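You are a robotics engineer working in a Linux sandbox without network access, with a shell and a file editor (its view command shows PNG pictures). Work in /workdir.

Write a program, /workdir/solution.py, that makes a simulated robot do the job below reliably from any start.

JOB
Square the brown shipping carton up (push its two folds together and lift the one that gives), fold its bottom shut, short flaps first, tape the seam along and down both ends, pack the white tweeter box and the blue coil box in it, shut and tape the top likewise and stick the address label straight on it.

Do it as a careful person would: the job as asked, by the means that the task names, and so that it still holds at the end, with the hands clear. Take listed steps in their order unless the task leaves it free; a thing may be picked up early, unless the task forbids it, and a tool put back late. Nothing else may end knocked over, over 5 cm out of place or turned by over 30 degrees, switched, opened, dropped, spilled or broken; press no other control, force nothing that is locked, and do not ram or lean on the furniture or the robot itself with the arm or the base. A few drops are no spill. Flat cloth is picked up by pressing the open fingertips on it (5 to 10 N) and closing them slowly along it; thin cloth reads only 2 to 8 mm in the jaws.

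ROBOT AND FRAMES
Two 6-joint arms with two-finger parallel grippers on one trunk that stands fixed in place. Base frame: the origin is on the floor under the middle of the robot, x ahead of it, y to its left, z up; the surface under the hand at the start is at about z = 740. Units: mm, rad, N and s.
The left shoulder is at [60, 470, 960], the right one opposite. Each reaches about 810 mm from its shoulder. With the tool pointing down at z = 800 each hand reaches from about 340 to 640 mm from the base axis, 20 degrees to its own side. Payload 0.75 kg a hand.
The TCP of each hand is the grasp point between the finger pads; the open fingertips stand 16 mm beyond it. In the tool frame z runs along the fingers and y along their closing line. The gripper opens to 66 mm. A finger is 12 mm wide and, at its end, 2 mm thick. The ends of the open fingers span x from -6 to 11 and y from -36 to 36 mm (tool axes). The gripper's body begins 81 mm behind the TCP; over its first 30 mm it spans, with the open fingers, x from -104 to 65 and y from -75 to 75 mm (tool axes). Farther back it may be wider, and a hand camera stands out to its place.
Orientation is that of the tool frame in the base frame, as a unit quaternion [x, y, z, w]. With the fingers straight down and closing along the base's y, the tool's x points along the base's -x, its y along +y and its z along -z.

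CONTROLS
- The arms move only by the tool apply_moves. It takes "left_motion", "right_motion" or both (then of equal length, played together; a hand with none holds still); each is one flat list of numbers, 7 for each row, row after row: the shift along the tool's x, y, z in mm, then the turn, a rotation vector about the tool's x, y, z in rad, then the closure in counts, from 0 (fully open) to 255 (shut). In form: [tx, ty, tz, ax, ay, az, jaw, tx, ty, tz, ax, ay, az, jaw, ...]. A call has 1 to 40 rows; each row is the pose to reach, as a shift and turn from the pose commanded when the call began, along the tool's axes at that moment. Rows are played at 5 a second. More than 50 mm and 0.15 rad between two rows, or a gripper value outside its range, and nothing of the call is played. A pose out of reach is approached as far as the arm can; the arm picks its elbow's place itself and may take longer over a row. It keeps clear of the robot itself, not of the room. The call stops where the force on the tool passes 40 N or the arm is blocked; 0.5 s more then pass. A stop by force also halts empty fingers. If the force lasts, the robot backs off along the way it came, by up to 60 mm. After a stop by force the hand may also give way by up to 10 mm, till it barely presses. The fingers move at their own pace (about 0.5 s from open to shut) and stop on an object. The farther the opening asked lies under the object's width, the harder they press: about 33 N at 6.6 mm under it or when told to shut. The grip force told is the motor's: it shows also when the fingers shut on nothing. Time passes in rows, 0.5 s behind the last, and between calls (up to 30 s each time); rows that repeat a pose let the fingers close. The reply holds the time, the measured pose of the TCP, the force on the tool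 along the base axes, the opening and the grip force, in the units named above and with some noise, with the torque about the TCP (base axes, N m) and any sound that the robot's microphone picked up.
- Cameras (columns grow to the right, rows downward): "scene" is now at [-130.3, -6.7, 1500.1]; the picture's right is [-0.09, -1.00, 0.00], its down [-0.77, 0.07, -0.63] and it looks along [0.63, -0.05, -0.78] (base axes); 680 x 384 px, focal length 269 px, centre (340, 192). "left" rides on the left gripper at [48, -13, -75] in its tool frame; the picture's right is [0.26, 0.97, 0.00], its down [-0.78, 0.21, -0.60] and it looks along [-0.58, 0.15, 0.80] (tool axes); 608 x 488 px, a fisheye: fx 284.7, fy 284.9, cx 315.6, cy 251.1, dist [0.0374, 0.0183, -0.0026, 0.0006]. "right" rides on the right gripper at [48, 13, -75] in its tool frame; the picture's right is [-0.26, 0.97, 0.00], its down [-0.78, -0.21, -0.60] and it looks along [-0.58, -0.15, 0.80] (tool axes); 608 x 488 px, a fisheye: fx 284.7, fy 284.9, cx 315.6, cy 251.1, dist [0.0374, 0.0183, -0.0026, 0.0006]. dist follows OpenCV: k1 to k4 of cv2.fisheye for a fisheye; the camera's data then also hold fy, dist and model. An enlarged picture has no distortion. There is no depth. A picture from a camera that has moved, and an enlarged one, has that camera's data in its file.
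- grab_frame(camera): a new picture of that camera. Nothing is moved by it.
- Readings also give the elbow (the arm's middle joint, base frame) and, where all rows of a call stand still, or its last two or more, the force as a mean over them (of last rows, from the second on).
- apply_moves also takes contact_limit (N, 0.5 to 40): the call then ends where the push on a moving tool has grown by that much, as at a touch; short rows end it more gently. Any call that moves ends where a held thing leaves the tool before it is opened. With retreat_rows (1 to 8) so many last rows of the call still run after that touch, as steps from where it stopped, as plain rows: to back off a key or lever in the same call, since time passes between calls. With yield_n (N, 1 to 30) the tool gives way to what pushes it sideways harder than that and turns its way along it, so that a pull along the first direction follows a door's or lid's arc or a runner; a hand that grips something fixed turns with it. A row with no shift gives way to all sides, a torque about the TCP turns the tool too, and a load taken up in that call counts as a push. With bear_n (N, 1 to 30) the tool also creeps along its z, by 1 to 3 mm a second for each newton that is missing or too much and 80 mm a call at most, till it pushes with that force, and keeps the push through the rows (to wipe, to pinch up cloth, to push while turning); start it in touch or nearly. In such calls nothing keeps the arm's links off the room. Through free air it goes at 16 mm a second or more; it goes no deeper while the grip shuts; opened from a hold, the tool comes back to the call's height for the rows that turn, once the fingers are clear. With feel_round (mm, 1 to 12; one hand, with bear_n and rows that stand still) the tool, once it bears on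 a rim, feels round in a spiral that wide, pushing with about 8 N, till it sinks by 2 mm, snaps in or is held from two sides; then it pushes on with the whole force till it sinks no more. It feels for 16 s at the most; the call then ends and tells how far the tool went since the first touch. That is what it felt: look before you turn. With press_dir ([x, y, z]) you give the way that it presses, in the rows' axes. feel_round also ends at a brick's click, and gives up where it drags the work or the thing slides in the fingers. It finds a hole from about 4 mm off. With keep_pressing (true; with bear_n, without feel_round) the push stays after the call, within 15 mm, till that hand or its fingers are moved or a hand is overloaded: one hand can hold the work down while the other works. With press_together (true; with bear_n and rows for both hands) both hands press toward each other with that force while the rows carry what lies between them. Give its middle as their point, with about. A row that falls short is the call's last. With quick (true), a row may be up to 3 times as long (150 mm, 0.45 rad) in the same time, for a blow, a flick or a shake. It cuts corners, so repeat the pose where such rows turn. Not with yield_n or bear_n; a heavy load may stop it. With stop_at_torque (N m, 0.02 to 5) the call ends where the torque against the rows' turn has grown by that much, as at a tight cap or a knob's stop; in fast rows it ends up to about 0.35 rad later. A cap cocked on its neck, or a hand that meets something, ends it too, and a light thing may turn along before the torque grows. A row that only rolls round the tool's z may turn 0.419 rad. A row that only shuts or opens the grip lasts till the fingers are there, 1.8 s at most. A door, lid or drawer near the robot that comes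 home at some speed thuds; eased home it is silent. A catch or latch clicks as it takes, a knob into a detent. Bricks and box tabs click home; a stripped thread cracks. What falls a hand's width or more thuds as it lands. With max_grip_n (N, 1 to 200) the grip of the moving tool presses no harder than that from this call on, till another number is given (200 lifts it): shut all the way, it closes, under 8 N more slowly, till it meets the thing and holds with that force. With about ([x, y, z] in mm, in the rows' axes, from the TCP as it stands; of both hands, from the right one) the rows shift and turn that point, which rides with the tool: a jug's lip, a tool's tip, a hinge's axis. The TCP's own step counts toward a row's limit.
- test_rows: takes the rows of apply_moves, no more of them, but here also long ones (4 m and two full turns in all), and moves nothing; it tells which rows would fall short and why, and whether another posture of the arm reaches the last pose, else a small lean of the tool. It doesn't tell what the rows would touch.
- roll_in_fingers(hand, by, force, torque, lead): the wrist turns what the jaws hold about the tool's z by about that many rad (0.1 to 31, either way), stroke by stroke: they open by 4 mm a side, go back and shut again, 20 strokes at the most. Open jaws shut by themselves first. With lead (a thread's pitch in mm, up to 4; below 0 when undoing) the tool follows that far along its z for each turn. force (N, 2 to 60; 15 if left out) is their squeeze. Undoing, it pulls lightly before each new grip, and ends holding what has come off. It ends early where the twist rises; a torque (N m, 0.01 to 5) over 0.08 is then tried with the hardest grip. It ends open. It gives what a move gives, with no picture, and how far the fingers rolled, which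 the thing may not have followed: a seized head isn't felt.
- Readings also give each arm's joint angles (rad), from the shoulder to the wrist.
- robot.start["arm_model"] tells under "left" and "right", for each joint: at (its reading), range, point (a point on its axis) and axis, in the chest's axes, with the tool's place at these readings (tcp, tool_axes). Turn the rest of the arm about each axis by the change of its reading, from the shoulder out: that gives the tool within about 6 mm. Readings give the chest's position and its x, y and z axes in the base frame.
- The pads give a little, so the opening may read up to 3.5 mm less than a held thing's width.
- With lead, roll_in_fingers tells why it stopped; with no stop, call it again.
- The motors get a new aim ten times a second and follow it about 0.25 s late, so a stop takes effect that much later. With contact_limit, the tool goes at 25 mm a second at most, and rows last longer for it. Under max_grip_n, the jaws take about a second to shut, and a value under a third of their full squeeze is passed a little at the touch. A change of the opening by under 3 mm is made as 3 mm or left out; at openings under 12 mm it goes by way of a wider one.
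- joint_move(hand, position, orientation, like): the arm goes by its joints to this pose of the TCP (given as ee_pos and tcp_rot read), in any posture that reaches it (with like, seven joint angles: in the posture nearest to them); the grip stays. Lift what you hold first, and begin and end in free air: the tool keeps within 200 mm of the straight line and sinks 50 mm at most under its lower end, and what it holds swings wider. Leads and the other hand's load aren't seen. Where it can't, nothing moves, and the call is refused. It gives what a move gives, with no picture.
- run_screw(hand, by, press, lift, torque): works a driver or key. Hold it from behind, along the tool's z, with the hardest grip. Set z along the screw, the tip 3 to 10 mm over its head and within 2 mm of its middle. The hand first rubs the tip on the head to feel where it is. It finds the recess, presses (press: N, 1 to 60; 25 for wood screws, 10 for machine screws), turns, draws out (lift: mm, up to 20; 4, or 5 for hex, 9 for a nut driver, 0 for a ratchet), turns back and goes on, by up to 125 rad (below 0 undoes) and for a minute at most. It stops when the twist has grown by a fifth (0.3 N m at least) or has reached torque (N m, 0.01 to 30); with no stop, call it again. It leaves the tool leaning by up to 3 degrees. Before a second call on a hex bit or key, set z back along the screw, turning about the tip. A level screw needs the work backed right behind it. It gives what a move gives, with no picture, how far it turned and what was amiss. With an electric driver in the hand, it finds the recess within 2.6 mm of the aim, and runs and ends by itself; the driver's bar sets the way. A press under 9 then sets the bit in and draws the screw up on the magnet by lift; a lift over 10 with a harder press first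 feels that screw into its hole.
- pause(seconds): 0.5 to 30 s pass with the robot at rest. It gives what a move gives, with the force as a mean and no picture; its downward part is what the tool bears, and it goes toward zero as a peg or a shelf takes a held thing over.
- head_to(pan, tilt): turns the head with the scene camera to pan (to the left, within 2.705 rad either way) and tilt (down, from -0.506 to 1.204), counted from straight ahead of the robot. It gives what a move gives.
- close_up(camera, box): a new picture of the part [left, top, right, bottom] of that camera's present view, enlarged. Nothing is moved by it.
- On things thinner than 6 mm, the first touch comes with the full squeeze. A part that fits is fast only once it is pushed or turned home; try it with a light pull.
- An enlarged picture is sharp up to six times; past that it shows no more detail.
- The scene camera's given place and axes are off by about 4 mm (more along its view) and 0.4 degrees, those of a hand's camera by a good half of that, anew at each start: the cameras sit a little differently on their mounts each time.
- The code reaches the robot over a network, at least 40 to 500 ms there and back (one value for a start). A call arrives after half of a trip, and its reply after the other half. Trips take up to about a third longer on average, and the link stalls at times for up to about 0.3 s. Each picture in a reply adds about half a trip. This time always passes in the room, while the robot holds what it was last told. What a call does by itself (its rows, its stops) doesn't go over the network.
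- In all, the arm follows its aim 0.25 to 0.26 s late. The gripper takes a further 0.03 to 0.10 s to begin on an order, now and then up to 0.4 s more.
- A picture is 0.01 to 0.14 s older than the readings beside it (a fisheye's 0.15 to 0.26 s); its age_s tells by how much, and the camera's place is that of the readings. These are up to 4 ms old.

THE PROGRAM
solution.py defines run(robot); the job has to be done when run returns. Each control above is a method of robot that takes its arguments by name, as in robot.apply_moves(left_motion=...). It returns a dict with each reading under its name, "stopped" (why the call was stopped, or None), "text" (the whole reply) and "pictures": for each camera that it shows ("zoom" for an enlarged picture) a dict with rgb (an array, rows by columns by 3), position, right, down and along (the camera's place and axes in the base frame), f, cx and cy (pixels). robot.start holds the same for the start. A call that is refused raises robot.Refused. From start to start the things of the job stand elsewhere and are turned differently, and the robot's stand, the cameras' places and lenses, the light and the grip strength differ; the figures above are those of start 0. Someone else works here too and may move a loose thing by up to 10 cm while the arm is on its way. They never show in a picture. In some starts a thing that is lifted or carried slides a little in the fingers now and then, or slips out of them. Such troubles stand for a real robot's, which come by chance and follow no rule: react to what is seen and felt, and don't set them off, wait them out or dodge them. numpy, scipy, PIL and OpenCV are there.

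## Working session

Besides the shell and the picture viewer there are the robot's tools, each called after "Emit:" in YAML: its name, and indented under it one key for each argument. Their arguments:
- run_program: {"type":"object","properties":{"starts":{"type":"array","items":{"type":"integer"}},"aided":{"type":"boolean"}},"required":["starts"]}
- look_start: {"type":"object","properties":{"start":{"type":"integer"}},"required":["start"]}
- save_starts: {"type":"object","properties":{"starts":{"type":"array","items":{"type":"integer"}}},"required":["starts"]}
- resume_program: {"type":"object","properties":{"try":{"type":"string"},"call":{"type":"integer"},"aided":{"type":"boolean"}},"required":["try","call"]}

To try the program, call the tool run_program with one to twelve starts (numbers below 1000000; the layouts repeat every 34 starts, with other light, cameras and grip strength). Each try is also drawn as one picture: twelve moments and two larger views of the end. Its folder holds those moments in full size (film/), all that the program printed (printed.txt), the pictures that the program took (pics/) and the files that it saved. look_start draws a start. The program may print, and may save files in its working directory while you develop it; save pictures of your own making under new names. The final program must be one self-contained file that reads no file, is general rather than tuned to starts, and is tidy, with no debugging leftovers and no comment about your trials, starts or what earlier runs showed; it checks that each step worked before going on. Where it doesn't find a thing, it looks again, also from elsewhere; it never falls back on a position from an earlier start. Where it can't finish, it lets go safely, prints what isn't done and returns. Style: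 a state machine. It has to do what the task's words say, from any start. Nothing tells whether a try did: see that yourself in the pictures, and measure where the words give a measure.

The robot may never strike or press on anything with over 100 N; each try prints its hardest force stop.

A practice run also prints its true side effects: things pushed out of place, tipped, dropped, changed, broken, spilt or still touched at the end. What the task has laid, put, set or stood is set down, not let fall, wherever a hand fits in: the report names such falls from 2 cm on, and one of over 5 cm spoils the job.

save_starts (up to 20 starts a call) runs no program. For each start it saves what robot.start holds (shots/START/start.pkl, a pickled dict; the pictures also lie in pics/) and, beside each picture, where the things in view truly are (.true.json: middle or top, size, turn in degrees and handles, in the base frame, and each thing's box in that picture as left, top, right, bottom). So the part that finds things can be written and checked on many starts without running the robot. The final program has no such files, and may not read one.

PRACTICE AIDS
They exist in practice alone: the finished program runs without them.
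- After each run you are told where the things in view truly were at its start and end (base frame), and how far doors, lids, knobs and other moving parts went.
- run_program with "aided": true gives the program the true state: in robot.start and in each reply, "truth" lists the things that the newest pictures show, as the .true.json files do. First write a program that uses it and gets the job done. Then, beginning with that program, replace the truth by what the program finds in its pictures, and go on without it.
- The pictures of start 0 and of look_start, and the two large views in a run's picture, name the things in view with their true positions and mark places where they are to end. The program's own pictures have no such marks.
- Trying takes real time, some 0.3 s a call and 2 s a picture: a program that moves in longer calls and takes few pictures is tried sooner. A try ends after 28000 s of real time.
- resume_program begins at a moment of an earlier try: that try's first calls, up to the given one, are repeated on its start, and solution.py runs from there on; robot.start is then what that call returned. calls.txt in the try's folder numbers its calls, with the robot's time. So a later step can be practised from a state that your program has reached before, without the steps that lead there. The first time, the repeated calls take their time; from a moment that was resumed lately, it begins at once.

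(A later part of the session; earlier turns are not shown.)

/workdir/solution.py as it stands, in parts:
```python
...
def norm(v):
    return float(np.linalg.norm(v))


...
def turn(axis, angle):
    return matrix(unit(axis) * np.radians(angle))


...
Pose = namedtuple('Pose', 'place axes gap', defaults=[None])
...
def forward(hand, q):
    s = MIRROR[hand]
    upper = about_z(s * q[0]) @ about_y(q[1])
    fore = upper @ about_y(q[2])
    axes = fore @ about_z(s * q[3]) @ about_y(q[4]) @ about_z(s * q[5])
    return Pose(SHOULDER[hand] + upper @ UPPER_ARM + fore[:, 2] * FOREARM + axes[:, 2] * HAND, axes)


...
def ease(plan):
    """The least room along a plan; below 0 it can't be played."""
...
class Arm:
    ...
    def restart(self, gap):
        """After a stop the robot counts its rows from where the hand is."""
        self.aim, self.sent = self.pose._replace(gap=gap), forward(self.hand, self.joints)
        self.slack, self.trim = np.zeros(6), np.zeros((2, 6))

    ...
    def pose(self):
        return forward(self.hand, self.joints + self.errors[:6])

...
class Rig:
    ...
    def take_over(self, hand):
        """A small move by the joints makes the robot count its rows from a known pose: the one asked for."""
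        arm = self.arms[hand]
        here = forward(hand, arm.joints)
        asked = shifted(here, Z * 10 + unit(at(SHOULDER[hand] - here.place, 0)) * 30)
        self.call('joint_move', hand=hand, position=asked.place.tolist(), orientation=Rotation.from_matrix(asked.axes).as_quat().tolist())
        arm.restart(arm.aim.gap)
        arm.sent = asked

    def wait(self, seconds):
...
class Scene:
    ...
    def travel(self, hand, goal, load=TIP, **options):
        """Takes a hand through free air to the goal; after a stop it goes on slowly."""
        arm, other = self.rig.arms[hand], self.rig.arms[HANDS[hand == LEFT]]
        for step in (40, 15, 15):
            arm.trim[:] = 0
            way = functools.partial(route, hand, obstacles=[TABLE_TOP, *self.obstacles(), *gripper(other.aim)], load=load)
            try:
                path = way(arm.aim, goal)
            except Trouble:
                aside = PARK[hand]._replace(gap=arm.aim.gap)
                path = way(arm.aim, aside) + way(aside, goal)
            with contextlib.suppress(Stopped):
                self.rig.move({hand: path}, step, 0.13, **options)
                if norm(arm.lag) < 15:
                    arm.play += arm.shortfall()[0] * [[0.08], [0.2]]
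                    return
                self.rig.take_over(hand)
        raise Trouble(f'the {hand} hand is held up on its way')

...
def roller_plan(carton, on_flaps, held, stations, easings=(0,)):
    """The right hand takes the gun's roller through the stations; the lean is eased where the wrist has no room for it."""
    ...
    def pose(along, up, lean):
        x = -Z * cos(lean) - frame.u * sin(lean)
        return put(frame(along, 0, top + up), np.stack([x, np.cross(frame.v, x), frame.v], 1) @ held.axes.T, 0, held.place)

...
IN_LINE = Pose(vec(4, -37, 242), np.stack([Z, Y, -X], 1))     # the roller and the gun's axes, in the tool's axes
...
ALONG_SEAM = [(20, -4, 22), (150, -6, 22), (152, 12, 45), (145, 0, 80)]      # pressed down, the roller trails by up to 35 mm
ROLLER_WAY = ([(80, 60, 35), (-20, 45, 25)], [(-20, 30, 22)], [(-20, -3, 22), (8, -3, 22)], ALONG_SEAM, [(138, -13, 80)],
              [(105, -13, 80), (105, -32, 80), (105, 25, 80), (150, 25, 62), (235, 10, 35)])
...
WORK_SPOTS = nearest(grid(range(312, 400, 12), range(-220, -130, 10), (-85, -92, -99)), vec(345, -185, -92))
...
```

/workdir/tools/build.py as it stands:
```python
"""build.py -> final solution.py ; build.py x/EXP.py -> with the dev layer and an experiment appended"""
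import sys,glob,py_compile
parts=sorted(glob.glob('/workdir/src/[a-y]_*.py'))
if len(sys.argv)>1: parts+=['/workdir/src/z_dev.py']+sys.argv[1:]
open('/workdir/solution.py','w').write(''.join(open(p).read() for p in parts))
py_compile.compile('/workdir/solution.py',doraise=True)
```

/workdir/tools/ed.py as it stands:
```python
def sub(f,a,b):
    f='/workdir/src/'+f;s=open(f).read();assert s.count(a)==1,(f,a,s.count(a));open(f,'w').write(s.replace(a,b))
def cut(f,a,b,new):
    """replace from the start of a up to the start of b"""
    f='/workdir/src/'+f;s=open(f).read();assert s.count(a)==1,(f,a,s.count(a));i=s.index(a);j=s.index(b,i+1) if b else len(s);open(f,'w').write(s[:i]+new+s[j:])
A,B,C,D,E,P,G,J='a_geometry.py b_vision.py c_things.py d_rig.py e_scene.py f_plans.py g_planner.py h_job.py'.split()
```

```bash
cd /workdir; cut -c1-170 runs/153_start310/log.txt | awk '/STATE fold_long2/{exit} {print}' | grep -v "     T" | sed -n 24,70p
```

```text
  adv 838 24.0 r 344,-405,824 lag 2,-8,-1 F12,-14,1 l 346,-177,824 lag 3,2,-1 F-6,16,5
  m 839 l 340,-161,818 lag 4,4,-7 g0 F17,-24,-2 r 342,-388,825 lag 3,-6,-0 g0 F12,-9,0
  m 841 l 333,-148,818 lag 4,3,-6 g0 F14,-18,-1 r 337,-376,824 lag 2,-7,-1 g0 F10,-10,-1
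  m 843 l 326,-134,818 lag 3,4,-7 g0 F14,-18,-2 r 334,-361,825 lag 2,-6,-0 g0 F10,-9,-0
  m 845 l 320,-120,818 lag 4,4,-7 g0 F13,-15,-2 r 332,-348,824 lag 4,-7,-1 g0 F14,-10,-0
  m 847 l 313,-106,818 lag 4,4,-7 g0 F12,-13,-2 r 327,-333,824 lag 3,-6,-1 g0 F14,-9,1
  m 849 l 307,-93,819 lag 5,4,-6 g0 F11,-11,-0 r 323,-319,825 lag 2,-6,-0 g0 F5,-11,-1
  m 851 l 302,-82,822 lag 2,-1,-3 g0 F9,-15,-9 r 323,-329,826 lag 0,-0,1 g0 F4,1,-6
  m 853 l 300,-72,932 lag 0,1,-3 g0 F-1,0,-10 r 324,-338,933 lag 1,-1,-2 g0 F1,2,-10
  see 854 carton 313,-203,-87,1,0,0,-12,90 0.99/169 bt=-10 bw=90 fb=90 lb=90 lw=90 rb=90 rw=90 C 242,-210,792 y93 t90 I 319,-206,748
  see 855 carton 313,-203,-87,1,0,0,-12,90 0.99/169 bt=-10 bw=90 fb=90 lb=90 lw=90 rb=90 rw=90 C 242,-210,792 y93 t90 I 319,-206,748
  m 856 l 321,-38,944 lag -1,1,-1 g66 F1,1,-8
  m 857 r 341,-370,956 lag 1,-1,2 g66 F7,1,-4
  see 860 carton 314,-204,-86,1,0,1,-12,90 0.97/288 bt=-10 bw=90 lb=90 lw=90 rb=90 rw=90 C 242,-210,792 y93 t90 I 319,-206,748
  m 861 l 323,-48,883 lag 1,-0,2 g66 F2,-3,6 r 339,-359,889 lag 0,2,-0 g66 F1,-1,8
  m 862 l 322,-48,880 lag -1,0,-1 g66 F-1,2,4 r 338,-360,888 lag -1,1,-1 g66 F11,2,-2
  m 863 l 321,-48,880 lag -2,-0,-1 g66 F-1,1,5 r 339,-361,888 lag -0,0,-1 g66 F10,3,-4
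  m 864 l 322,-49,880 lag -0,-1,-1 g66 F1,-2,4
  m 865 l 325,-59,878 lag 2,3,-1 g66 F-8,18,0 r 339,-349,887 lag 1,-2,-0 g66 F-12,-7,-2
  m 867 l 326,-72,877 lag 2,3,-1 g65 F-10,24,0 r 339,-337,886 lag 1,-4,-1 g65 F-11,-10,4
  m 869 l 328,-86,873 lag 3,3,1 g65 F-10,25,-1 r 338,-324,880 lag 1,-4,-1 g65 F-11,-9,4
  m 871 l 329,-96,865 lag 3,5,-0 g65 F-10,26,1 r 338,-312,874 lag 2,-3,1 g65 F-10,-10,3
  m 873 l 330,-107,858 lag 4,2,4 g65 F-10,26,1 r 338,-302,863 lag 3,-2,1 g66 F4,-1,10
  m 875 l 330,-114,847 lag 4,2,6 g65 F-9,22,6 r 338,-296,852 lag 3,-2,3 g66 F3,-3,9
  m 877 l 331,-118,833 lag 4,0,6 g66 F-9,21,5 r 338,-292,837 lag 2,-1,2 g66 F3,-1,10
  m 879 l 330,-119,821 lag 4,-2,8 g66 F4,-7,7 r 338,-293,824 lag 3,-0,3 g66 F1,3,10
  m 881 l 329,-115,808 lag 2,-3,8 g66 F3,-8,8 r 338,-296,811 lag 3,1,3 g66 F2,3,10
  m 883 l 328,-109,798 lag 2,-2,6 g66 F8,-18,1 r 339,-301,803 lag 3,1,2 g66 F1,2,8
  m 885 l 327,-107,798 lag 3,-1,1 g31 F10,-23,-2 r 338,-303,802 lag 3,-2,0 g31 F9,3,0
  ! 886 stopped in row 4 (right hand): the held thing left the tool; the commanded pose is now the measured one
  m 886 l 326,-99,796 lag 0,0,0 g22 F-5,10,1 r 336,-305,804 lag 0,0,0 g19 F-0,1,-1
  m 887 l 330,-112,813 lag 3,-5,17 g66 F-8,20,3 r 336,-303,804 lag 1,-0,0 g66 F-3,-1,-2
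  m 888 l 330,-112,812 lag 3,-6,17 g66 F-8,18,2 r 336,-303,804 lag 0,0,0 g66 F-3,-1,-2
  m 890 l 331,-117,849 lag 4,-3,14 g66 F-0,2,-9 r 338,-296,845 lag 2,-1,2 g66 F1,-2,-11
  m 892 l 327,-110,952 lag 0,-1,16 g66 F-0,2,-8 r 336,-302,946 lag -0,-2,3 g66 F0,2,-10
```

```bash
cd /workdir; cut -c1-130 runs/153_start310/log.txt | awk '/STATE tape2/{f=1} f{print}' | grep -v "^  m .* l .* r \|adv" | head -120 | cut -c1-110 | grep "STATE\|see\|gun\|!" | cut -c1-75
```

```text
STATE tape2 949 t=2057
  gun 951 0.68/55 in -15,-43,253 at 491,-600,884 lean 19 side 19 err -4,2,-
  gun 955 0.71/60 in -29,-45,248 at 325,-185,892 lean 24 side 2 err -4,4,-0
  gun 958 0.64/50 in -29,-45,246 at 311,-183,877 lean 22 side 0 err -4,4,0
  gun 961 0.61/56 in -23,-9,247 at 304,-178,858 lean 30 side -2 err -6,3,1
  gun 965 0.67/44 in -32,-40,251 at 325,-341,850 lean 80 side 0 err -4,3,3
  gun 968 0.70/47 in -28,-43,251 at 314,-342,830 lean 79 side 0 err -5,3,3
STATE check_tape2 974 t=2126
  see 975 carton 311,-203,-87,90,90,90,84,90 0.98/142 bb=90 bt=90 bw=90 fb=
STATE hold_flaps2 977 t=0
  see 979 carton 311,-203,-267,90,90,84,90,90 0.99/145 bb=90 bt=90 bw=90 fb
  see 980 tray 307,49,78 0.87/59 
  see 981 carton 311,-203,-267,90,90,84,90,90 0.99/144 bb=90 bt=90 bw=90 fb
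  see 987 carton 312,-203,-268,90,90,89,89,90 0.96/324 bb=90 bt=90 bw=90 fb
  see 1000 carton 335,-217,-247,90,90,92,90,90 0.94/144 bb=90 bt=90 bw=90 f
  see 1001 carton 334,-216,-248,90,90,88,90,90 0.96/136 bb=90 bt=90 bw=90 f
  see 1006 carton 334,-216,-248,90,90,88,89,90 0.92/321 bb=90 bt=90 bw=90 f
  see 1020 carton 358,-246,-247,90,90,87,90,90 0.97/143 bb=90 bt=90 bw=90 f
  see 1021 carton 357,-244,-247,90,90,90,91,90 0.98/144 bb=90 bt=90 bw=90 f
  see 1026 carton 358,-245,-247,90,90,88,93,90 0.91/320 bb=90 bt=90 bw=90 f
  see 1042 carton 334,-217,-238,90,90,90,90,90 0.97/142 bb=90 bt=90 bw=90 f
  see 1043 carton 334,-216,-238,90,90,89,89,90 0.94/141 bb=90 bt=90 bw=90 f
  see 1048 carton 334,-216,-238,90,90,87,90,90 0.93/258 bb=90 bt=90 bw=90 f
  see 1062 carton 334,-248,-237,90,90,87,87,90 0.89/134 bb=90 bt=90 bw=90 f
  see 1063 carton 334,-248,-238,90,90,85,87,90 0.90/128 bb=90 bt=90 bw=90 f
  see 1068 carton 332,-246,-238,90,90,90,92,90 0.97/282 bb=90 bt=90 bw=90 f
  see 1082 carton 326,-244,-209,90,90,88,86,90 0.88/46 bb=90 bt=90 bw=90 fb
  see 1083 carton 326,-244,-209,90,90,89,85,90 0.87/45 bb=90 bt=90 bw=90 fb
  see 1088 carton 329,-247,-209,91,90,89,96,90 0.89/197 bb=90 bt=90 bw=90 f
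  ! 1101 stopped in row 20 (left hand): the force on the tool passed its li
  ! 1102 stopped in row 3 (left hand): the force on the tool passed its lim
  ! 1103 stopped in row 3 (left hand): the force on the tool passed its lim
STATE hold_flaps2 1107 t=2475
  see 1109 carton 359,-286,-167,90,90,87,87,90 0.90/161 bb=90 bt=90 bw=90 f
  see 1110 tray 307,49,78 0.84/53 
  see 1111 carton 359,-286,-167,90,90,87,91,90 0.93/165  C 379,-362,793 y-1
  see 1117 carton 360,-285,-167,90,90,88,92,90 0.91/238 bb=90 bt=90 bw=90 f
  see 1133 carton 355,-286,-157,90,90,90,90,90 0.99/158 bb=90 bt=90 bw=90 f
  see 1134 carton 355,-286,-157,90,90,90,90,90 0.99/158 bb=90 bt=90 bw=90 f
  see 1139 carton 356,-286,-157,90,90,91,90,90 0.96/254 bb=90 bt=90 bw=90 f
  see 1153 carton 337,-262,-155,90,90,90,90,90 1.00/149 bb=90 bt=90 bw=90 f
  see 1154 carton 337,-262,-155,90,90,90,90,90 1.00/149 bb=90 bt=90 bw=90 f
  see 1159 carton 337,-262,-155,90,90,90,90,90 0.97/232 bb=90 bt=90 bw=90 f
  see 1173 carton 350,-286,-154,90,90,90,90,90 1.00/156 bb=90 bt=90 bw=90 f
  see 1174 carton 350,-286,-154,90,90,90,90,90 1.00/156 bb=90 bt=90 bw=90 f
  see 1179 carton 351,-286,-154,90,90,90,90,90 0.98/254 bb=90 bt=90 bw=90 f
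  see 1192 carton 332,-249,-145,90,90,90,90,90 1.00/131 bb=90 bt=90 bw=90 f
  see 1193 carton 332,-249,-144,90,90,90,90,90 1.00/131 bb=90 bt=90 bw=90 f
  see 1198 carton 332,-249,-145,90,90,90,90,90 0.99/199 bb=90 bt=90 bw=90 f
  see 1214 carton 329,-248,-117,90,90,90,92,90 1.00/67 bb=90 bt=90 bw=90 fb
  see 1215 carton 329,-248,-117,90,90,90,92,90 1.00/68 bb=90 bt=90 bw=90 fb
  ! 1216 stopped in row 5 (left hand): the force on the tool passed its lim
  see 1223 carton 329,-248,-117,91,90,93,94,90 0.96/330 bb=90 bt=90 bw=90 f
  see 1238 carton 319,-260,-88,90,90,90,87,90 0.95/166 bb=90 bt=90 bw=90 fb
```

```bash
cd /workdir; f=runs/153_start310/log.txt; grep -A9 "m 892 " $f | cut -c1-110; grep -B3 -A14 "! 1101" $f | cut -c1-110; grep -B2 -A8 "! 1216" $f | cut -c1-110; for r in 150_start302 150_start304; do grep -m1 -A7 "left the tool" runs/$r/log.txt | cut -c1-110; done; sed -n 884,888p runs/153_start310/calls.txt; ls runs/153_start310 | grep -v "pkl"
```

```text
  m 892 l 327,-110,952 lag 0,-1,16 g66 F-0,2,-8 r 336,-302,946 lag -0,-2,3 g66 F0,2,-10
     T 893 bb=90 bt=-10 bw=90 lb=90 lt=86 lw=90 rb=90 rt=88 rw=90 C 239,-206,792 y92 t90 I 316,-203,748
STATE fold_long2 893 t=0
  see 894 carton 310,-200,-87,90,90,2,-13,90 1.00/131 bb=90 bt=-10 bw=90 lb=90 lt=86 lw=90 rb=90 rt=88 rw=90 C
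  m 895 l 203,-157,974 lag 1,0,14 g0 F7,-23,1
  m 896 r 428,-134,966 lag 2,-0,6 g0 F-12,-8,-2
  see 899 carton 312,-202,-87,90,90,0,-11,90 0.98/236 bb=90 bt=-10 bw=90 fb=90 lb=90 lt=86 lw=90 rb=90 rt=88 r
  m 900 l 204,-163,920 lag 0,-4,17 g0 F0,-4,7 r 430,-134,908 lag 2,1,5 g0 F3,1,6
  m 901 l 205,-161,905 lag 0,-2,2 g0 F-1,4,4 r 428,-135,902 lag 0,-0,0 g0 F3,2,7
  m 902 l 205,-160,904 lag 0,-1,1 g0 F2,-3,4
  m 1092 l 376,-165,823 lag 1,1,-2 g0 F-2,0,4
  m 1093 l 369,-178,823 lag 1,1,-2 g0 F-14,23,7
  adv 1100 21.0 r 293,-310,823 lag -1,-0,-2 F-14,-10,6 l 376,-175,823 lag 7,4,-2 F-5,14,5
  ! 1101 stopped in row 20 (left hand): the force on the tool passed its limit at 40 N (the readings are from 
  m 1101 l 340,-209,820 lag 0,0,0 g0 F8,-17,0 r 377,-363,823 lag 0,0,0 g0 F13,-2,-2
  ! 1102 stopped in row 3 (left hand): the force on the tool passed its limit at 40 N (the readings are from a
  m 1102 l 341,-203,808 lag 0,0,0 g14 F-2,3,2 r 377,-369,821 lag 0,0,0 g12 F2,-2,0
  ! 1103 stopped in row 3 (left hand): the force on the tool passed its limit at 40 N (the readings are from a
  m 1103 l 339,-202,822 lag 0,0,0 g10 F-11,25,4 r 380,-369,827 lag 0,0,0 g12 F4,-0,6
  m 1104 l 238,231,1028 lag -2,1,4 g10 F7,-11,4
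  m 1106 r 298,-740,1039 lag -2,-0,-5 g12 F1,1,-8
STATE hold_flaps2 1107 t=2475
  m 1108 r 300,-740,1041 lag -0,0,-3 g12 F-9,8,-6
  see 1109 carton 359,-286,-167,90,90,87,87,90 0.90/161 bb=90 bt=90 bw=90 fb=90 ft=90 lb=90 lt=90 lw=90 rt=90 
  see 1110 tray 307,49,78 0.84/53 
  see 1111 carton 359,-286,-167,90,90,87,91,90 0.93/165  C 379,-362,793 y-168 t90 I 363,-287,748
  m 1112 l 336,-186,940 lag -1,-1,5 g0 F-11,26,-2
  m 1114 r 381,-385,931 lag -0,1,-4 g0 F2,-1,4
  see 1214 carton 329,-248,-117,90,90,90,92,90 1.00/67 bb=90 bt=90 bw=90 fb=90 ft=90 lb=90 lt=90 lw=90 rt=90 r
  see 1215 carton 329,-248,-117,90,90,90,92,90 1.00/68 bb=90 bt=90 bw=90 fb=90 ft=90 lb=90 lt=90 lw=90 rt=90 r
  ! 1216 stopped in row 5 (left hand): the force on the tool passed its limit at 40 N (the readings are from a
  m 1216 l 252,-201,931 lag 0,0,0 g0 F-1,4,-0
  m 1217 l 391,-128,958 lag -1,-2,22 g0 F16,-25,0
  m 1219 l 392,-124,936 lag 1,1,1 g0 F-18,25,-4
  m 1220 r 267,-368,938 lag -0,2,3 g0 F12,-1,-1
  see 1223 carton 329,-248,-117,91,90,93,94,90 0.96/330 bb=90 bt=90 bw=90 fb=90 ft=90 lb=90 lt=90 lw=90 rt=90 
  m 1224 l 387,-135,822 lag 0,-0,-3 g0 F-9,12,5 r 272,-361,829 lag -0,1,4 g0 F4,-3,8
  m 1225 l 385,-134,820 lag -2,0,-5 g0 F13,-18,-6 r 271,-361,825 lag -1,2,0 g0 F-8,-0,5
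  m 1226 l 387,-136,830 lag 0,-1,5 g0 F7,-10,-7 r 270,-362,824 lag -1,-0,-1 g0 F-10,3,2
  ! 198 stopped in row 4 (right hand): the held thing left the tool; the commanded pose is now the measured on
  m 198 l 374,-61,866 lag 0,0,0 g21 F3,-4,1 r 357,-270,879 lag 0,0,0 g20 F-4,-2,-2
  m 199 l 373,-72,879 lag 5,-0,10 g66 F-11,16,1 r 360,-265,877 lag 2,4,0 g66 F-10,-5,-0
  m 200 l 374,-71,1017 lag 6,4,8 g66 F2,-4,-4 r 360,-262,1018 lag 1,3,0 g66 F1,-0,-8
STATE fold_long 200 t=478
  see 201 carton 350,-167,-95,90,90,2,-9,90 0.89/122 bb=-10 bw=93 lb=96 lw=87 rb=96 rw=87 C 269,-162,866 y-93 
  m 202 l 253,-109,1044 lag 5,1,11 g0 F11,-20,4
  m 203 r 474,-112,1030 lag 1,4,-3 g0 F-12,-5,-3
  ! 196 stopped in row 4 (right hand): the held thing left the tool; the commanded pose is now the measured on
  m 196 l 369,-64,867 lag 0,0,0 g21 F3,-4,1 r 361,-272,879 lag 0,0,0 g19 F-4,-2,-2
  m 197 l 369,-77,861 lag -1,-3,-7 g66 F-11,17,2 r 362,-267,877 lag -0,4,-1 g66 F-10,-6,1
  m 198 l 369,-79,994 lag -0,-3,-14 g66 F-4,5,-8 r 362,-264,1017 lag -0,4,-1 g66 F-0,1,-8
STATE fold_long 198 t=536
  see 199 carton 348,-165,-93,90,90,2,-11,90 0.95/108 bb=-10 bw=92 lb=90 lw=88 rb=87 rw=88 C 265,-165,866 y-92
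  m 200 l 245,-114,1020 lag 0,-3,-13 g0 F10,-21,4
  m 201 r 472,-109,1030 lag 2,1,-3 g0 F-10,-8,-4
884 1932.7 s close_up
885 1934.6 s apply_moves
886 1936.5 s apply_moves
887 1938.2 s apply_moves
888 1939.6 s apply_moves
calls.txt
film
film.png
log.txt
pics
printed.txt
solution.py
```

```bash
cd /workdir/tools; python3 - <<'E'
from ed import *
sub(D,'''        """After a stop the robot counts its rows from where the hand is."""
        self.aim, self.sent = self.pose._replace(gap=gap), forward(self.hand, self.joints)
''','''        """After a stop the robot counts its rows from about where the hand is."""
        self.aim, self.sent, self.in_step = self.pose._replace(gap=gap), forward(self.hand, self.joints), False
''')
sub(D,"        arm.sent = asked\n","        arm.sent, arm.in_step = asked, True\n")
sub(E,"for step in (40, 15, 15):","for step in (40, 15, 15, 15):")
sub(E,"if norm(arm.lag) < 15:","if norm(arm.lag) < (15 if arm.in_step else 7):")
E
cd ..; python3 tools/build.py; cd tools; python3 - <<'E'
from lib import *
old=[w if w is not ALONG_SEAM else [(20, -4, 22), (122, -9, 22), (132, 25, 45), (145, 0, 80)] for w in ROLLER_WAY]
def e(way,c,f): return min(ease(roller_plan(c,f,Pose(p@IN_LINE.place,p@IN_LINE.axes),sum(way,[]))) for p in (turn(Y,-2),turn(Y,13)))
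bad=0;n=0
for c in WORK_SPOTS:
    for f in (True,False):
        a,b=e(old,c,f),e(ROLLER_WAY,c,f);n+=1
        if b<min(a,4)-0.3: bad+=1; print(c,f,a,b)
print(bad,n,ALONG_SEAM)
E
cd ..; python3 -m pyflakes solution.py 2>/dev/null | head; awk 'length>142' solution.py | cut -c1-60; sed -n 1,8p solution.py; grep -c "" solution.py; grep -n "DEV\|pickle\|open(" solution.py | head
```

```text
[ 336. -170.  -99.] True 3.7090805037730568 3.2891846312105883
[ 336. -170.  -99.] False 3.7090805037730568 3.2891846312105883
[ 324. -180.  -99.] True 0.20889152661355107 -0.1545093731177095
[ 324. -180.  -99.] False 0.20889152661355107 -0.1545093731177095
[ 324. -170.  -99.] True -0.12599208391301886 -0.6794171716952064
[ 324. -170.  -99.] False -0.12599208391301886 -0.6794171716952064
[ 312. -170.  -99.] True -3.9373037363290564 -4.643358689496362
[ 312. -170.  -99.] False -3.9373037363290564 -4.643358689496362
8 432 [(20, -4, 22), (150, -6, 22), (152, 12, 45), (145, 0, 80)]
"""Square, fold, tape, pack, shut and label a shipping carton with two arms.

The job is a state machine (class Job, at the end of the file). Things are found by fitting simple solid
models to the pictures; the same fit calibrates the arms and the cameras. Lengths are in mm, and angles
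are in degrees except for joint angles and rotation vectors.
"""
import collections
import contextlib
2246
1889:    def push_open(self):
```

Emit:
run_program:
  starts: [311,312,313,314,315,316,317,318,319,320,321,322]

```text
start 311: the program ran to its end; ended at 2178 s after 953 calls; force stops 0; side effects: none; picture: runs/154_start311/film.png
truly, at the start (base frame, mm): brown shipping carton middle [470.0, -226.0, 742.0], turned -53.0 degrees; white tweeter box middle [432.0, 103.0, 769.0], turned -88.0 degrees; brown shipping carton inside top [434.0, -253.0, 818.0], turned -53.0 degrees; blue coil box middle [438.0, 13.0, 765.0], turned -84.0 degrees; address label middle [584.0, 92.0, 815.0], turned -118.0 degrees; orange parts tray middle [435.0, 58.0, 746.0], turned -86.0 degrees; brown shipping carton back bottom flap middle [489.0, -400.0, 751.0], turned to 0.0 degrees (shut 90.0, open 0.0); brown shipping carton front bottom flap middle [399.0, -280.0, 742.0], turned to 0.0 degrees (shut 90.0, open 0.0); brown shipping carton left bottom flap middle [381.0, -249.0, 748.0], turned to 0.0 degrees (shut 90.0, open 0.0); brown shipping carton back wall middle [560.0, -347.0, 751.0], turned to 178.0 degrees (shut 90.0, open 0.0); brown shipping carton left wall middle [449.0, -198.0, 748.0], turned to 2.0 degrees (shut 90.0, open 0.0); brown shipping carton left top flap middle [517.0, -147.0, 748.0], turned to 0.0 degrees (shut 90.0, open 0.0); label feeder middle [607.0, 79.0, 777.0], turned -118.0 degrees; brown shipping carton back top flap middle [631.0, -293.0, 751.0], turned to 0.0 degrees (shut 90.0, open 0.0); brown shipping carton front top flap middle [541.0, -173.0, 742.0], turned to 0.0 degrees (shut 90.0, open 0.0);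 red tape gun middle [583.0, -654.0, 769.0], turned -2.0 degrees
truly, at the end (base frame, mm): brown shipping carton middle [450.0, -186.0, 792.0], turned -94.0 degrees; address label middle [350.0, -176.0, 845.0], turned 176.0 degrees; lid middle [-30.0, -730.0, 973.0], turned 90.0 degrees; spray can middle [-30.0, -730.0, 889.0], turned 90.0 degrees; orange parts tray middle [436.0, 61.0, 746.0], turned -87.0 degrees; brown shipping carton left wall middle [381.0, -69.0, 792.0], turned to 89.7 degrees (shut 90.0, open 0.0); brown shipping carton left top flap middle [378.0, -107.0, 839.0], turned to 90.0 degrees (shut 90.0, open 0.0); red tape gun middle [578.0, -652.0, 769.0], turned -2.0 degrees; glue bottle middle [-30.0, -930.0, 887.0], turned -180.0 degrees
truly, parts that move: brown shipping carton back bottom flap turns from 90 (shut) to 0 (open) degrees: 0 at the start, -35.6 to 90.3 on the way, 90 at the end; brown shipping carton front bottom flap turns from 90 (shut) to 0 (open) degrees: 0 at the start, 0 to 90.3 on the way, 90 at the end; brown shipping carton left bottom flap turns from 90 (shut) to 0 (open) degrees: 0 at the start, 0 to 157.8 on the way, 89.7 at the end; brown shipping carton back wall turns from 90 (shut) to 0 (open) degrees: 178 at the start, 45 to 178 on the way, 90.3 at the end; brown shipping carton left wall turns from 90 (shut) to 0 (open) degrees: 2 at the start, 2 to 135 on the way, 89.7 at the end; brown shipping carton left top flap turns from 90 (shut) to 0 (open) degrees: 0 at the start, -1.4 to 158.1 on the way, 90 at the end; brown shipping carton back top flap turns from 90 (shut) to 0 (open) degrees: 0 at the start, -32.1 to 90.3 on the way, 90.3 at the end; brown shipping carton front top flap turns from 90 (shut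) to 0 (open) degrees: 0 at the start, -0.5 to 90.3 on the way, 90.1 at the end
push_open: the fold does not give
The job is done.

start 312: the program ran to its end; ended at 1842 s after 824 calls; force stops 1, the hardest at 40 N; side effects: none; picture: runs/154_start312/film.png
truly, at the start (base frame, mm): brown shipping carton middle [436.0, -279.0, 742.0], turned -93.0 degrees; white tweeter box middle [407.0, 59.0, 769.0], turned -96.0 degrees; brown shipping carton inside top [391.0, -277.0, 818.0], turned -93.0 degrees; blue coil box middle [401.0, -31.0, 765.0], turned -92.0 degrees; address label middle [547.0, 42.0, 815.0], turned -82.0 degrees; brown shipping carton left bottom flap middle [353.0, -239.0, 748.0], turned to 0.0 degrees (shut 90.0, open 0.0); brown shipping carton front bottom flap middle [347.0, -274.0, 742.0], turned to 0.0 degrees (shut 90.0, open 0.0); brown shipping carton left wall middle [438.0, -244.0, 748.0], turned to 2.0 degrees (shut 90.0, open 0.0); brown shipping carton back bottom flap middle [338.0, -423.0, 751.0], turned to 0.0 degrees (shut 90.0, open 0.0); orange parts tray middle [404.0, 14.0, 746.0], turned -94.0 degrees; brown shipping carton back wall middle [427.0, -429.0, 751.0], turned to 178.0 degrees (shut 90.0, open 0.0); brown shipping carton left top flap middle [523.0, -249.0, 748.0], turned to 0.0 degrees (shut 90.0, open 0.0); brown shipping carton front top flap middle [525.0, -285.0, 742.0], turned to 0.0 degrees (shut 90.0, open 0.0); brown shipping carton back top flap middle [516.0, -434.0, 751.0], turned to 0.0 degrees (shut 90.0, open 0.0); label feeder middle [573.0, 45.0, 777.0], turned -82.0 degrees; carton leaflet middle [778.0, -282.0, 873.0], turned -83.0 degrees
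truly, at the end (base frame, mm): brown shipping carton middle [427.0, -188.0, 792.0], turned -93.0 degrees; address label middle [326.0, -185.0, 845.0], turned 176.0 degrees; red tape gun middle [463.0, -702.0, 769.0], turned 23.0 degrees; lid middle [-80.0, -730.0, 973.0], turned 90.0 degrees; orange parts tray middle [411.0, 21.0, 746.0], turned -92.0 degrees; brown shipping carton left wall middle [357.0, -73.0, 792.0], turned to 89.0 degrees (shut 90.0, open 0.0); brown shipping carton left top flap middle [355.0, -112.0, 839.0], turned to 90.0 degrees (shut 90.0, open 0.0); spray can middle [-80.0, -730.0, 889.0], turned 90.0 degrees
truly, parts that move: brown shipping carton left bottom flap turns from 90 (shut) to 0 (open) degrees: 0 at the start, 0 to 159.2 on the way, 89.7 at the end; brown shipping carton front bottom flap turns from 90 (shut) to 0 (open) degrees: 0 at the start, 0 to 90.4 on the way, 90 at the end; brown shipping carton left wall turns from 90 (shut) to 0 (open) degrees: 2 at the start, 2 to 135 on the way, 89 at the end; brown shipping carton back bottom flap turns from 90 (shut) to 0 (open) degrees: 0 at the start, -32.1 to 90.4 on the way, 90 at the end; brown shipping carton back wall turns from 90 (shut) to 0 (open) degrees: 178 at the start, 45 to 178 on the way, 91 at the end; brown shipping carton left top flap turns from 90 (shut) to 0 (open) degrees: 0 at the start, 0 to 158.9 on the way, 90 at the end; brown shipping carton front top flap turns from 90 (shut) to 0 (open) degrees: 0 at the start, -2.5 to 90.3 on the way, 90.1 at the end; brown shipping carton back top flap turns from 90 (shut) to 0 (open) degrees: 0 at the start, -32.5 to 90.3 on the way, 90.3 at the end
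The job is done.

start 313: the program ran to its end; ended at 1965 s after 910 calls; force stops 0; side effects: none; picture: runs/154_start313/film.png
truly, at the start (base frame, mm): brown shipping carton middle [397.0, -307.0, 742.0], turned -58.0 degrees; white tweeter box middle [357.0, -45.0, 769.0], turned 101.0 degrees; brown shipping carton inside top [359.0, -330.0, 818.0], turned -58.0 degrees; blue coil box middle [337.0, 43.0, 765.0], turned 105.0 degrees; address label middle [509.0, 70.0, 815.0], turned -110.0 degrees; orange parts tray middle [347.0, -1.0, 746.0], turned 103.0 degrees; brown shipping carton back bottom flap middle [399.0, -481.0, 751.0], turned to 0.0 degrees (shut 90.0, open 0.0); brown shipping carton front bottom flap middle [321.0, -353.0, 742.0], turned to 0.0 degrees (shut 90.0, open 0.0); brown shipping carton back wall middle [475.0, -435.0, 751.0], turned to 178.0 degrees (shut 90.0, open 0.0); brown shipping carton left bottom flap middle [306.0, -321.0, 748.0], turned to 0.0 degrees (shut 90.0, open 0.0); brown shipping carton left wall middle [378.0, -277.0, 748.0], turned to 2.0 degrees (shut 90.0, open 0.0); brown shipping carton back top flap middle [551.0, -388.0, 751.0], turned to 0.0 degrees (shut 90.0, open 0.0); brown shipping carton front top flap middle [472.0, -260.0, 742.0], turned to 0.0 degrees (shut 90.0, open 0.0); brown shipping carton left top flap middle [451.0, -232.0, 748.0], turned to 0.0 degrees (shut 90.0, open 0.0); label feeder middle [534.0, 61.0, 777.0], turned -110.0 degrees; red tape gun middle [461.0, -681.0, 769.0], turned 17.0 degrees
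truly, at the end (base frame, mm): brown shipping carton middle [430.0, -213.0, 792.0], turned -88.0 degrees; address label middle [332.0, -219.0, 845.0], turned -178.0 degrees; red tape gun middle [461.0, -682.0, 769.0], turned 16.0 degrees; orange parts tray middle [346.0, 0.0, 746.0], turned 102.0 degrees; brown shipping carton left wall middle [348.0, -106.0, 792.0], turned to 89.0 degrees (shut 90.0, open 0.0); label feeder middle [534.0, 61.0, 777.0], turned -110.0 degrees; lid middle [-130.0, -730.0, 973.0], turned 90.0 degrees; brown shipping carton left top flap middle [351.0, -144.0, 839.0], turned to 90.0 degrees (shut 90.0, open 0.0)
truly, parts that move: brown shipping carton back bottom flap turns from 90 (shut) to 0 (open) degrees: 0 at the start, -31.8 to 90.3 on the way, 90 at the end; brown shipping carton front bottom flap turns from 90 (shut) to 0 (open) degrees: 0 at the start, 0 to 90.3 on the way, 90 at the end; brown shipping carton back wall turns from 90 (shut) to 0 (open) degrees: 178 at the start, 45 to 178 on the way, 91 at the end; brown shipping carton left bottom flap turns from 90 (shut) to 0 (open) degrees: 0 at the start, 0 to 157.8 on the way, 89.7 at the end; brown shipping carton left wall turns from 90 (shut) to 0 (open) degrees: 2 at the start, 2 to 135 on the way, 89 at the end; brown shipping carton back top flap turns from 90 (shut) to 0 (open) degrees: 0 at the start, -31.9 to 90.3 on the way, 90.3 at the end; brown shipping carton front top flap turns from 90 (shut) to 0 (open) degrees: 0 at the start, -2.4 to 90.3 on the way, 90.2 at the end; brown shipping carton left top flap turns from 90 (shut) to 0 (open) degrees: 0 at the start, 0 to 155.5 on the way, 90 at the end
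tape: the right hand has lost what it held
pack: the white box has slipped
The job is done.

start 314: the program ran to its end; ended at 1908 s after 810 calls; force stops 0; side effects: none; picture: runs/154_start314/film.png
truly, at the start (base frame, mm): brown shipping carton middle [475.0, -317.0, 742.0], turned -77.0 degrees; white tweeter box middle [393.0, -10.0, 769.0], turned 169.0 degrees; brown shipping carton inside top [431.0, -327.0, 818.0], turned -77.0 degrees; blue coil box middle [304.0, 4.0, 765.0], turned 173.0 degrees; address label middle [513.0, 36.0, 815.0], turned -88.0 degrees; brown shipping carton back bottom flap middle [422.0, -483.0, 751.0], turned to 0.0 degrees (shut 90.0, open 0.0); brown shipping carton front bottom flap middle [388.0, -337.0, 742.0], turned to 0.0 degrees (shut 90.0, open 0.0); brown shipping carton left bottom flap middle [384.0, -302.0, 748.0], turned to 0.0 degrees (shut 90.0, open 0.0); brown shipping carton back wall middle [508.0, -463.0, 751.0], turned to 178.0 degrees (shut 90.0, open 0.0); brown shipping carton left wall middle [467.0, -283.0, 748.0], turned to 2.0 degrees (shut 90.0, open 0.0); orange parts tray middle [348.0, -3.0, 746.0], turned 171.0 degrees; brown shipping carton back top flap middle [595.0, -443.0, 751.0], turned to 0.0 degrees (shut 90.0, open 0.0); brown shipping carton front top flap middle [561.0, -297.0, 742.0], turned to 0.0 degrees (shut 90.0, open 0.0); brown shipping carton left top flap middle [549.0, -263.0, 748.0], turned to 0.0 degrees (shut 90.0, open 0.0); red tape gun middle [459.0, -668.0, 769.0], turned 6.0 degrees; label feeder middle [539.0, 36.0, 777.0], turned -88.0 degrees
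truly, at the end (base frame, mm): brown shipping carton middle [428.0, -196.0, 792.0], turned -96.0 degrees; address label middle [326.0, -176.0, 845.0], turned 174.0 degrees; red tape gun middle [474.0, -666.0, 769.0], turned 6.0 degrees; orange parts tray middle [353.0, 1.0, 746.0], turned 171.0 degrees; brown shipping carton left wall middle [364.0, -76.0, 792.0], turned to 90.4 degrees (shut 90.0, open 0.0); brown shipping carton left top flap middle [359.0, -114.0, 839.0], turned to 90.0 degrees (shut 90.0, open 0.0); lid middle [-130.0, -730.0, 973.0], turned 90.0 degrees; label feeder middle [539.0, 36.0, 777.0], turned -88.0 degrees
truly, parts that move: brown shipping carton back bottom flap turns from 90 (shut) to 0 (open) degrees: 0 at the start, -32.6 to 90.3 on the way, 90 at the end; brown shipping carton front bottom flap turns from 90 (shut) to 0 (open) degrees: 0 at the start, 0 to 90.4 on the way, 90 at the end; brown shipping carton left bottom flap turns from 90 (shut) to 0 (open) degrees: 0 at the start, 0 to 156.7 on the way, 89.7 at the end; brown shipping carton back wall turns from 90 (shut) to 0 (open) degrees: 178 at the start, 45 to 178 on the way, 89.6 at the end; brown shipping carton left wall turns from 90 (shut) to 0 (open) degrees: 2 at the start, 2 to 135 on the way, 90.4 at the end; brown shipping carton back top flap turns from 90 (shut) to 0 (open) degrees: 0 at the start, -31.4 to 90.3 on the way, 90.3 at the end; brown shipping carton front top flap turns from 90 (shut) to 0 (open) degrees: 0 at the start, -2.4 to 90.3 on the way, 90.1 at the end; brown shipping carton left top flap turns from 90 (shut) to 0 (open) degrees: 0 at the start, 0 to 157.7 on the way, 90 at the end
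The job is done.

start 315: the program ran to its end; ended at 1934 s after 886 calls; force stops 0; side effects: none; picture: runs/154_start315/film.png
truly, at the start (base frame, mm): brown shipping carton middle [461.0, -216.0, 742.0], turned -87.0 degrees; white tweeter box middle [335.0, 0.0, 769.0], turned 68.0 degrees; brown shipping carton inside top [416.0, -219.0, 818.0], turned -87.0 degrees; blue coil box middle [365.0, 84.0, 765.0], turned 72.0 degrees; address label middle [515.0, 49.0, 815.0], turned -105.0 degrees; orange parts tray middle [350.0, 42.0, 746.0], turned 70.0 degrees; brown shipping carton back wall middle [469.0, -366.0, 751.0], turned to 178.0 degrees (shut 90.0, open 0.0); brown shipping carton back bottom flap middle [380.0, -371.0, 751.0], turned to 0.0 degrees (shut 90.0, open 0.0); label feeder middle [540.0, 43.0, 777.0], turned -105.0 degrees; brown shipping carton back top flap middle [558.0, -361.0, 751.0], turned to 0.0 degrees (shut 90.0, open 0.0); brown shipping carton front bottom flap middle [372.0, -221.0, 742.0], turned to 0.0 degrees (shut 90.0, open 0.0); brown shipping carton left wall middle [459.0, -181.0, 748.0], turned to 2.0 degrees (shut 90.0, open 0.0); brown shipping carton left bottom flap middle [374.0, -186.0, 748.0], turned to 0.0 degrees (shut 90.0, open 0.0); brown shipping carton front top flap middle [549.0, -211.0, 742.0], turned to 0.0 degrees (shut 90.0, open 0.0); brown shipping carton left top flap middle [543.0, -177.0, 748.0], turned to 0.0 degrees (shut 90.0, open 0.0); carton leaflet middle [739.0, -275.0, 873.0], turned -92.0 degrees
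truly, at the end (base frame, mm): brown shipping carton middle [422.0, -186.0, 792.0], turned -92.0 degrees; address label middle [322.0, -181.0, 845.0], turned 177.0 degrees; red tape gun middle [416.0, -619.0, 769.0], turned 10.0 degrees; orange parts tray middle [352.0, 43.0, 746.0], turned 70.0 degrees; brown shipping carton left wall middle [351.0, -70.0, 792.0], turned to 90.6 degrees (shut 90.0, open 0.0); brown shipping carton left top flap middle [348.0, -108.0, 839.0], turned to 90.0 degrees (shut 90.0, open 0.0); lid middle [-130.0, -730.0, 973.0], turned 90.0 degrees; label feeder middle [540.0, 43.0, 777.0], turned -105.0 degrees
truly, parts that move: brown shipping carton back wall turns from 90 (shut) to 0 (open) degrees: 178 at the start, 45 to 178 on the way, 89.4 at the end; brown shipping carton back bottom flap turns from 90 (shut) to 0 (open) degrees: 0 at the start, -31.6 to 90.3 on the way, 90 at the end; brown shipping carton back top flap turns from 90 (shut) to 0 (open) degrees: 0 at the start, -32.4 to 90.3 on the way, 90.3 at the end; brown shipping carton front bottom flap turns from 90 (shut) to 0 (open) degrees: 0 at the start, -0.1 to 90.4 on the way, 90 at the end; brown shipping carton left wall turns from 90 (shut) to 0 (open) degrees: 2 at the start, 2 to 135 on the way, 90.6 at the end; brown shipping carton left bottom flap turns from 90 (shut) to 0 (open) degrees: 0 at the start, 0 to 158.2 on the way, 89.7 at the end; brown shipping carton front top flap turns from 90 (shut) to 0 (open) degrees: 0 at the start, -1.6 to 90.3 on the way, 90 at the end; brown shipping carton left top flap turns from 90 (shut) to 0 (open) degrees: 0 at the start, 0 to 158.8 on the way, 90 at the end
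The job is done.

start 316: the program ran to its end; ended at 2006 s after 909 calls; force stops 0; side effects: none; picture: runs/154_start316/film.png
truly, at the start (base frame, mm): white tweeter box middle [372.0, -56.0, 769.0], turned 95.0 degrees; brown shipping carton inside top [391.0, -248.0, 818.0], turned -114.0 degrees; blue coil box middle [361.0, 33.0, 765.0], turned 99.0 degrees; address label middle [508.0, 36.0, 815.0], turned -100.0 degrees; brown shipping carton back wall middle [372.0, -403.0, 751.0], turned to 178.0 degrees (shut 90.0, open 0.0); brown shipping carton back top flap middle [453.0, -439.0, 751.0], turned to 0.0 degrees (shut 90.0, open 0.0); orange parts tray middle [366.0, -11.0, 746.0], turned 97.0 degrees; brown shipping carton back bottom flap middle [290.0, -367.0, 751.0], turned to 0.0 degrees (shut 90.0, open 0.0); label feeder middle [533.0, 31.0, 777.0], turned -100.0 degrees; brown shipping carton front top flap middle [513.0, -302.0, 742.0], turned to 0.0 degrees (shut 90.0, open 0.0); brown shipping carton left wall middle [446.0, -234.0, 748.0], turned to 2.0 degrees (shut 90.0, open 0.0); brown shipping carton left top flap middle [524.0, -268.0, 748.0], turned to 0.0 degrees (shut 90.0, open 0.0); brown shipping carton front bottom flap middle [351.0, -230.0, 742.0], turned to 0.0 degrees (shut 90.0, open 0.0); brown shipping carton left bottom flap middle [368.0, -200.0, 748.0], turned to 0.0 degrees (shut 90.0, open 0.0); red tape gun middle [461.0, -651.0, 769.0], turned 21.0 degrees; carton leaflet middle [753.0, -289.0, 873.0], turned -91.0 degrees
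truly, at the end (base frame, mm): brown shipping carton middle [428.0, -228.0, 792.0], turned -91.0 degrees; address label middle [327.0, -226.0, 845.0], turned 179.0 degrees; red tape gun middle [461.0, -652.0, 769.0], turned 20.0 degrees; orange parts tray middle [366.0, -9.0, 746.0], turned 96.0 degrees; lid middle [-130.0, -730.0, 973.0], turned 90.0 degrees; brown shipping carton left wall middle [353.0, -114.0, 792.0], turned to 90.4 degrees (shut 90.0, open 0.0); label feeder middle [533.0, 31.0, 777.0], turned -100.0 degrees; brown shipping carton left top flap middle [352.0, -152.0, 839.0], turned to 90.0 degrees (shut 90.0, open 0.0)
truly, parts that move: brown shipping carton back wall turns from 90 (shut) to 0 (open) degrees: 178 at the start, 45 to 178 on the way, 89.6 at the end; brown shipping carton back top flap turns from 90 (shut) to 0 (open) degrees: 0 at the start, -30.9 to 90.3 on the way, 90.3 at the end; brown shipping carton back bottom flap turns from 90 (shut) to 0 (open) degrees: 0 at the start, -31 to 90.3 on the way, 90 at the end; brown shipping carton front top flap turns from 90 (shut) to 0 (open) degrees: 0 at the start, -1.2 to 90.4 on the way, 90.1 at the end; brown shipping carton left wall turns from 90 (shut) to 0 (open) degrees: 2 at the start, 2 to 135 on the way, 90.4 at the end; brown shipping carton left top flap turns from 90 (shut) to 0 (open) degrees: 0 at the start, 0 to 157.6 on the way, 90 at the end; brown shipping carton front bottom flap turns from 90 (shut) to 0 (open) degrees: 0 at the start, 0 to 90.3 on the way, 90 at the end; brown shipping carton left bottom flap turns from 90 (shut) to 0 (open) degrees: 0 at the start, 0 to 159.8 on the way, 89.7 at the end
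tape: the right hand has lost what it held
pack: the white box has slipped
The job is done.

start 317: the program ran to its end; ended at 2029 s after 896 calls; force stops 0; side effects: none; picture: runs/154_start317/film.png
truly, at the start (base frame, mm): white tweeter box middle [424.0, -78.0, 769.0], turned -170.0 degrees; brown shipping carton inside top [382.0, -333.0, 818.0], turned -98.0 degrees; blue coil box middle [336.0, -97.0, 765.0], turned -166.0 degrees; address label middle [556.0, -23.0, 815.0], turned -85.0 degrees; brown shipping carton left bottom flap middle [346.0, -292.0, 748.0], turned to 0.0 degrees (shut 90.0, open 0.0); brown shipping carton front bottom flap middle [338.0, -327.0, 742.0], turned to 0.0 degrees (shut 90.0, open 0.0); brown shipping carton back bottom flap middle [317.0, -475.0, 751.0], turned to 0.0 degrees (shut 90.0, open 0.0); brown shipping carton left wall middle [431.0, -304.0, 748.0], turned to 2.0 degrees (shut 90.0, open 0.0); brown shipping carton back wall middle [405.0, -487.0, 751.0], turned to 178.0 degrees (shut 90.0, open 0.0); brown shipping carton left top flap middle [515.0, -315.0, 748.0], turned to 0.0 degrees (shut 90.0, open 0.0); brown shipping carton front top flap middle [514.0, -351.0, 742.0], turned to 0.0 degrees (shut 90.0, open 0.0); brown shipping carton back top flap middle [494.0, -499.0, 751.0], turned to 0.0 degrees (shut 90.0, open 0.0); orange parts tray middle [380.0, -88.0, 746.0], turned -168.0 degrees
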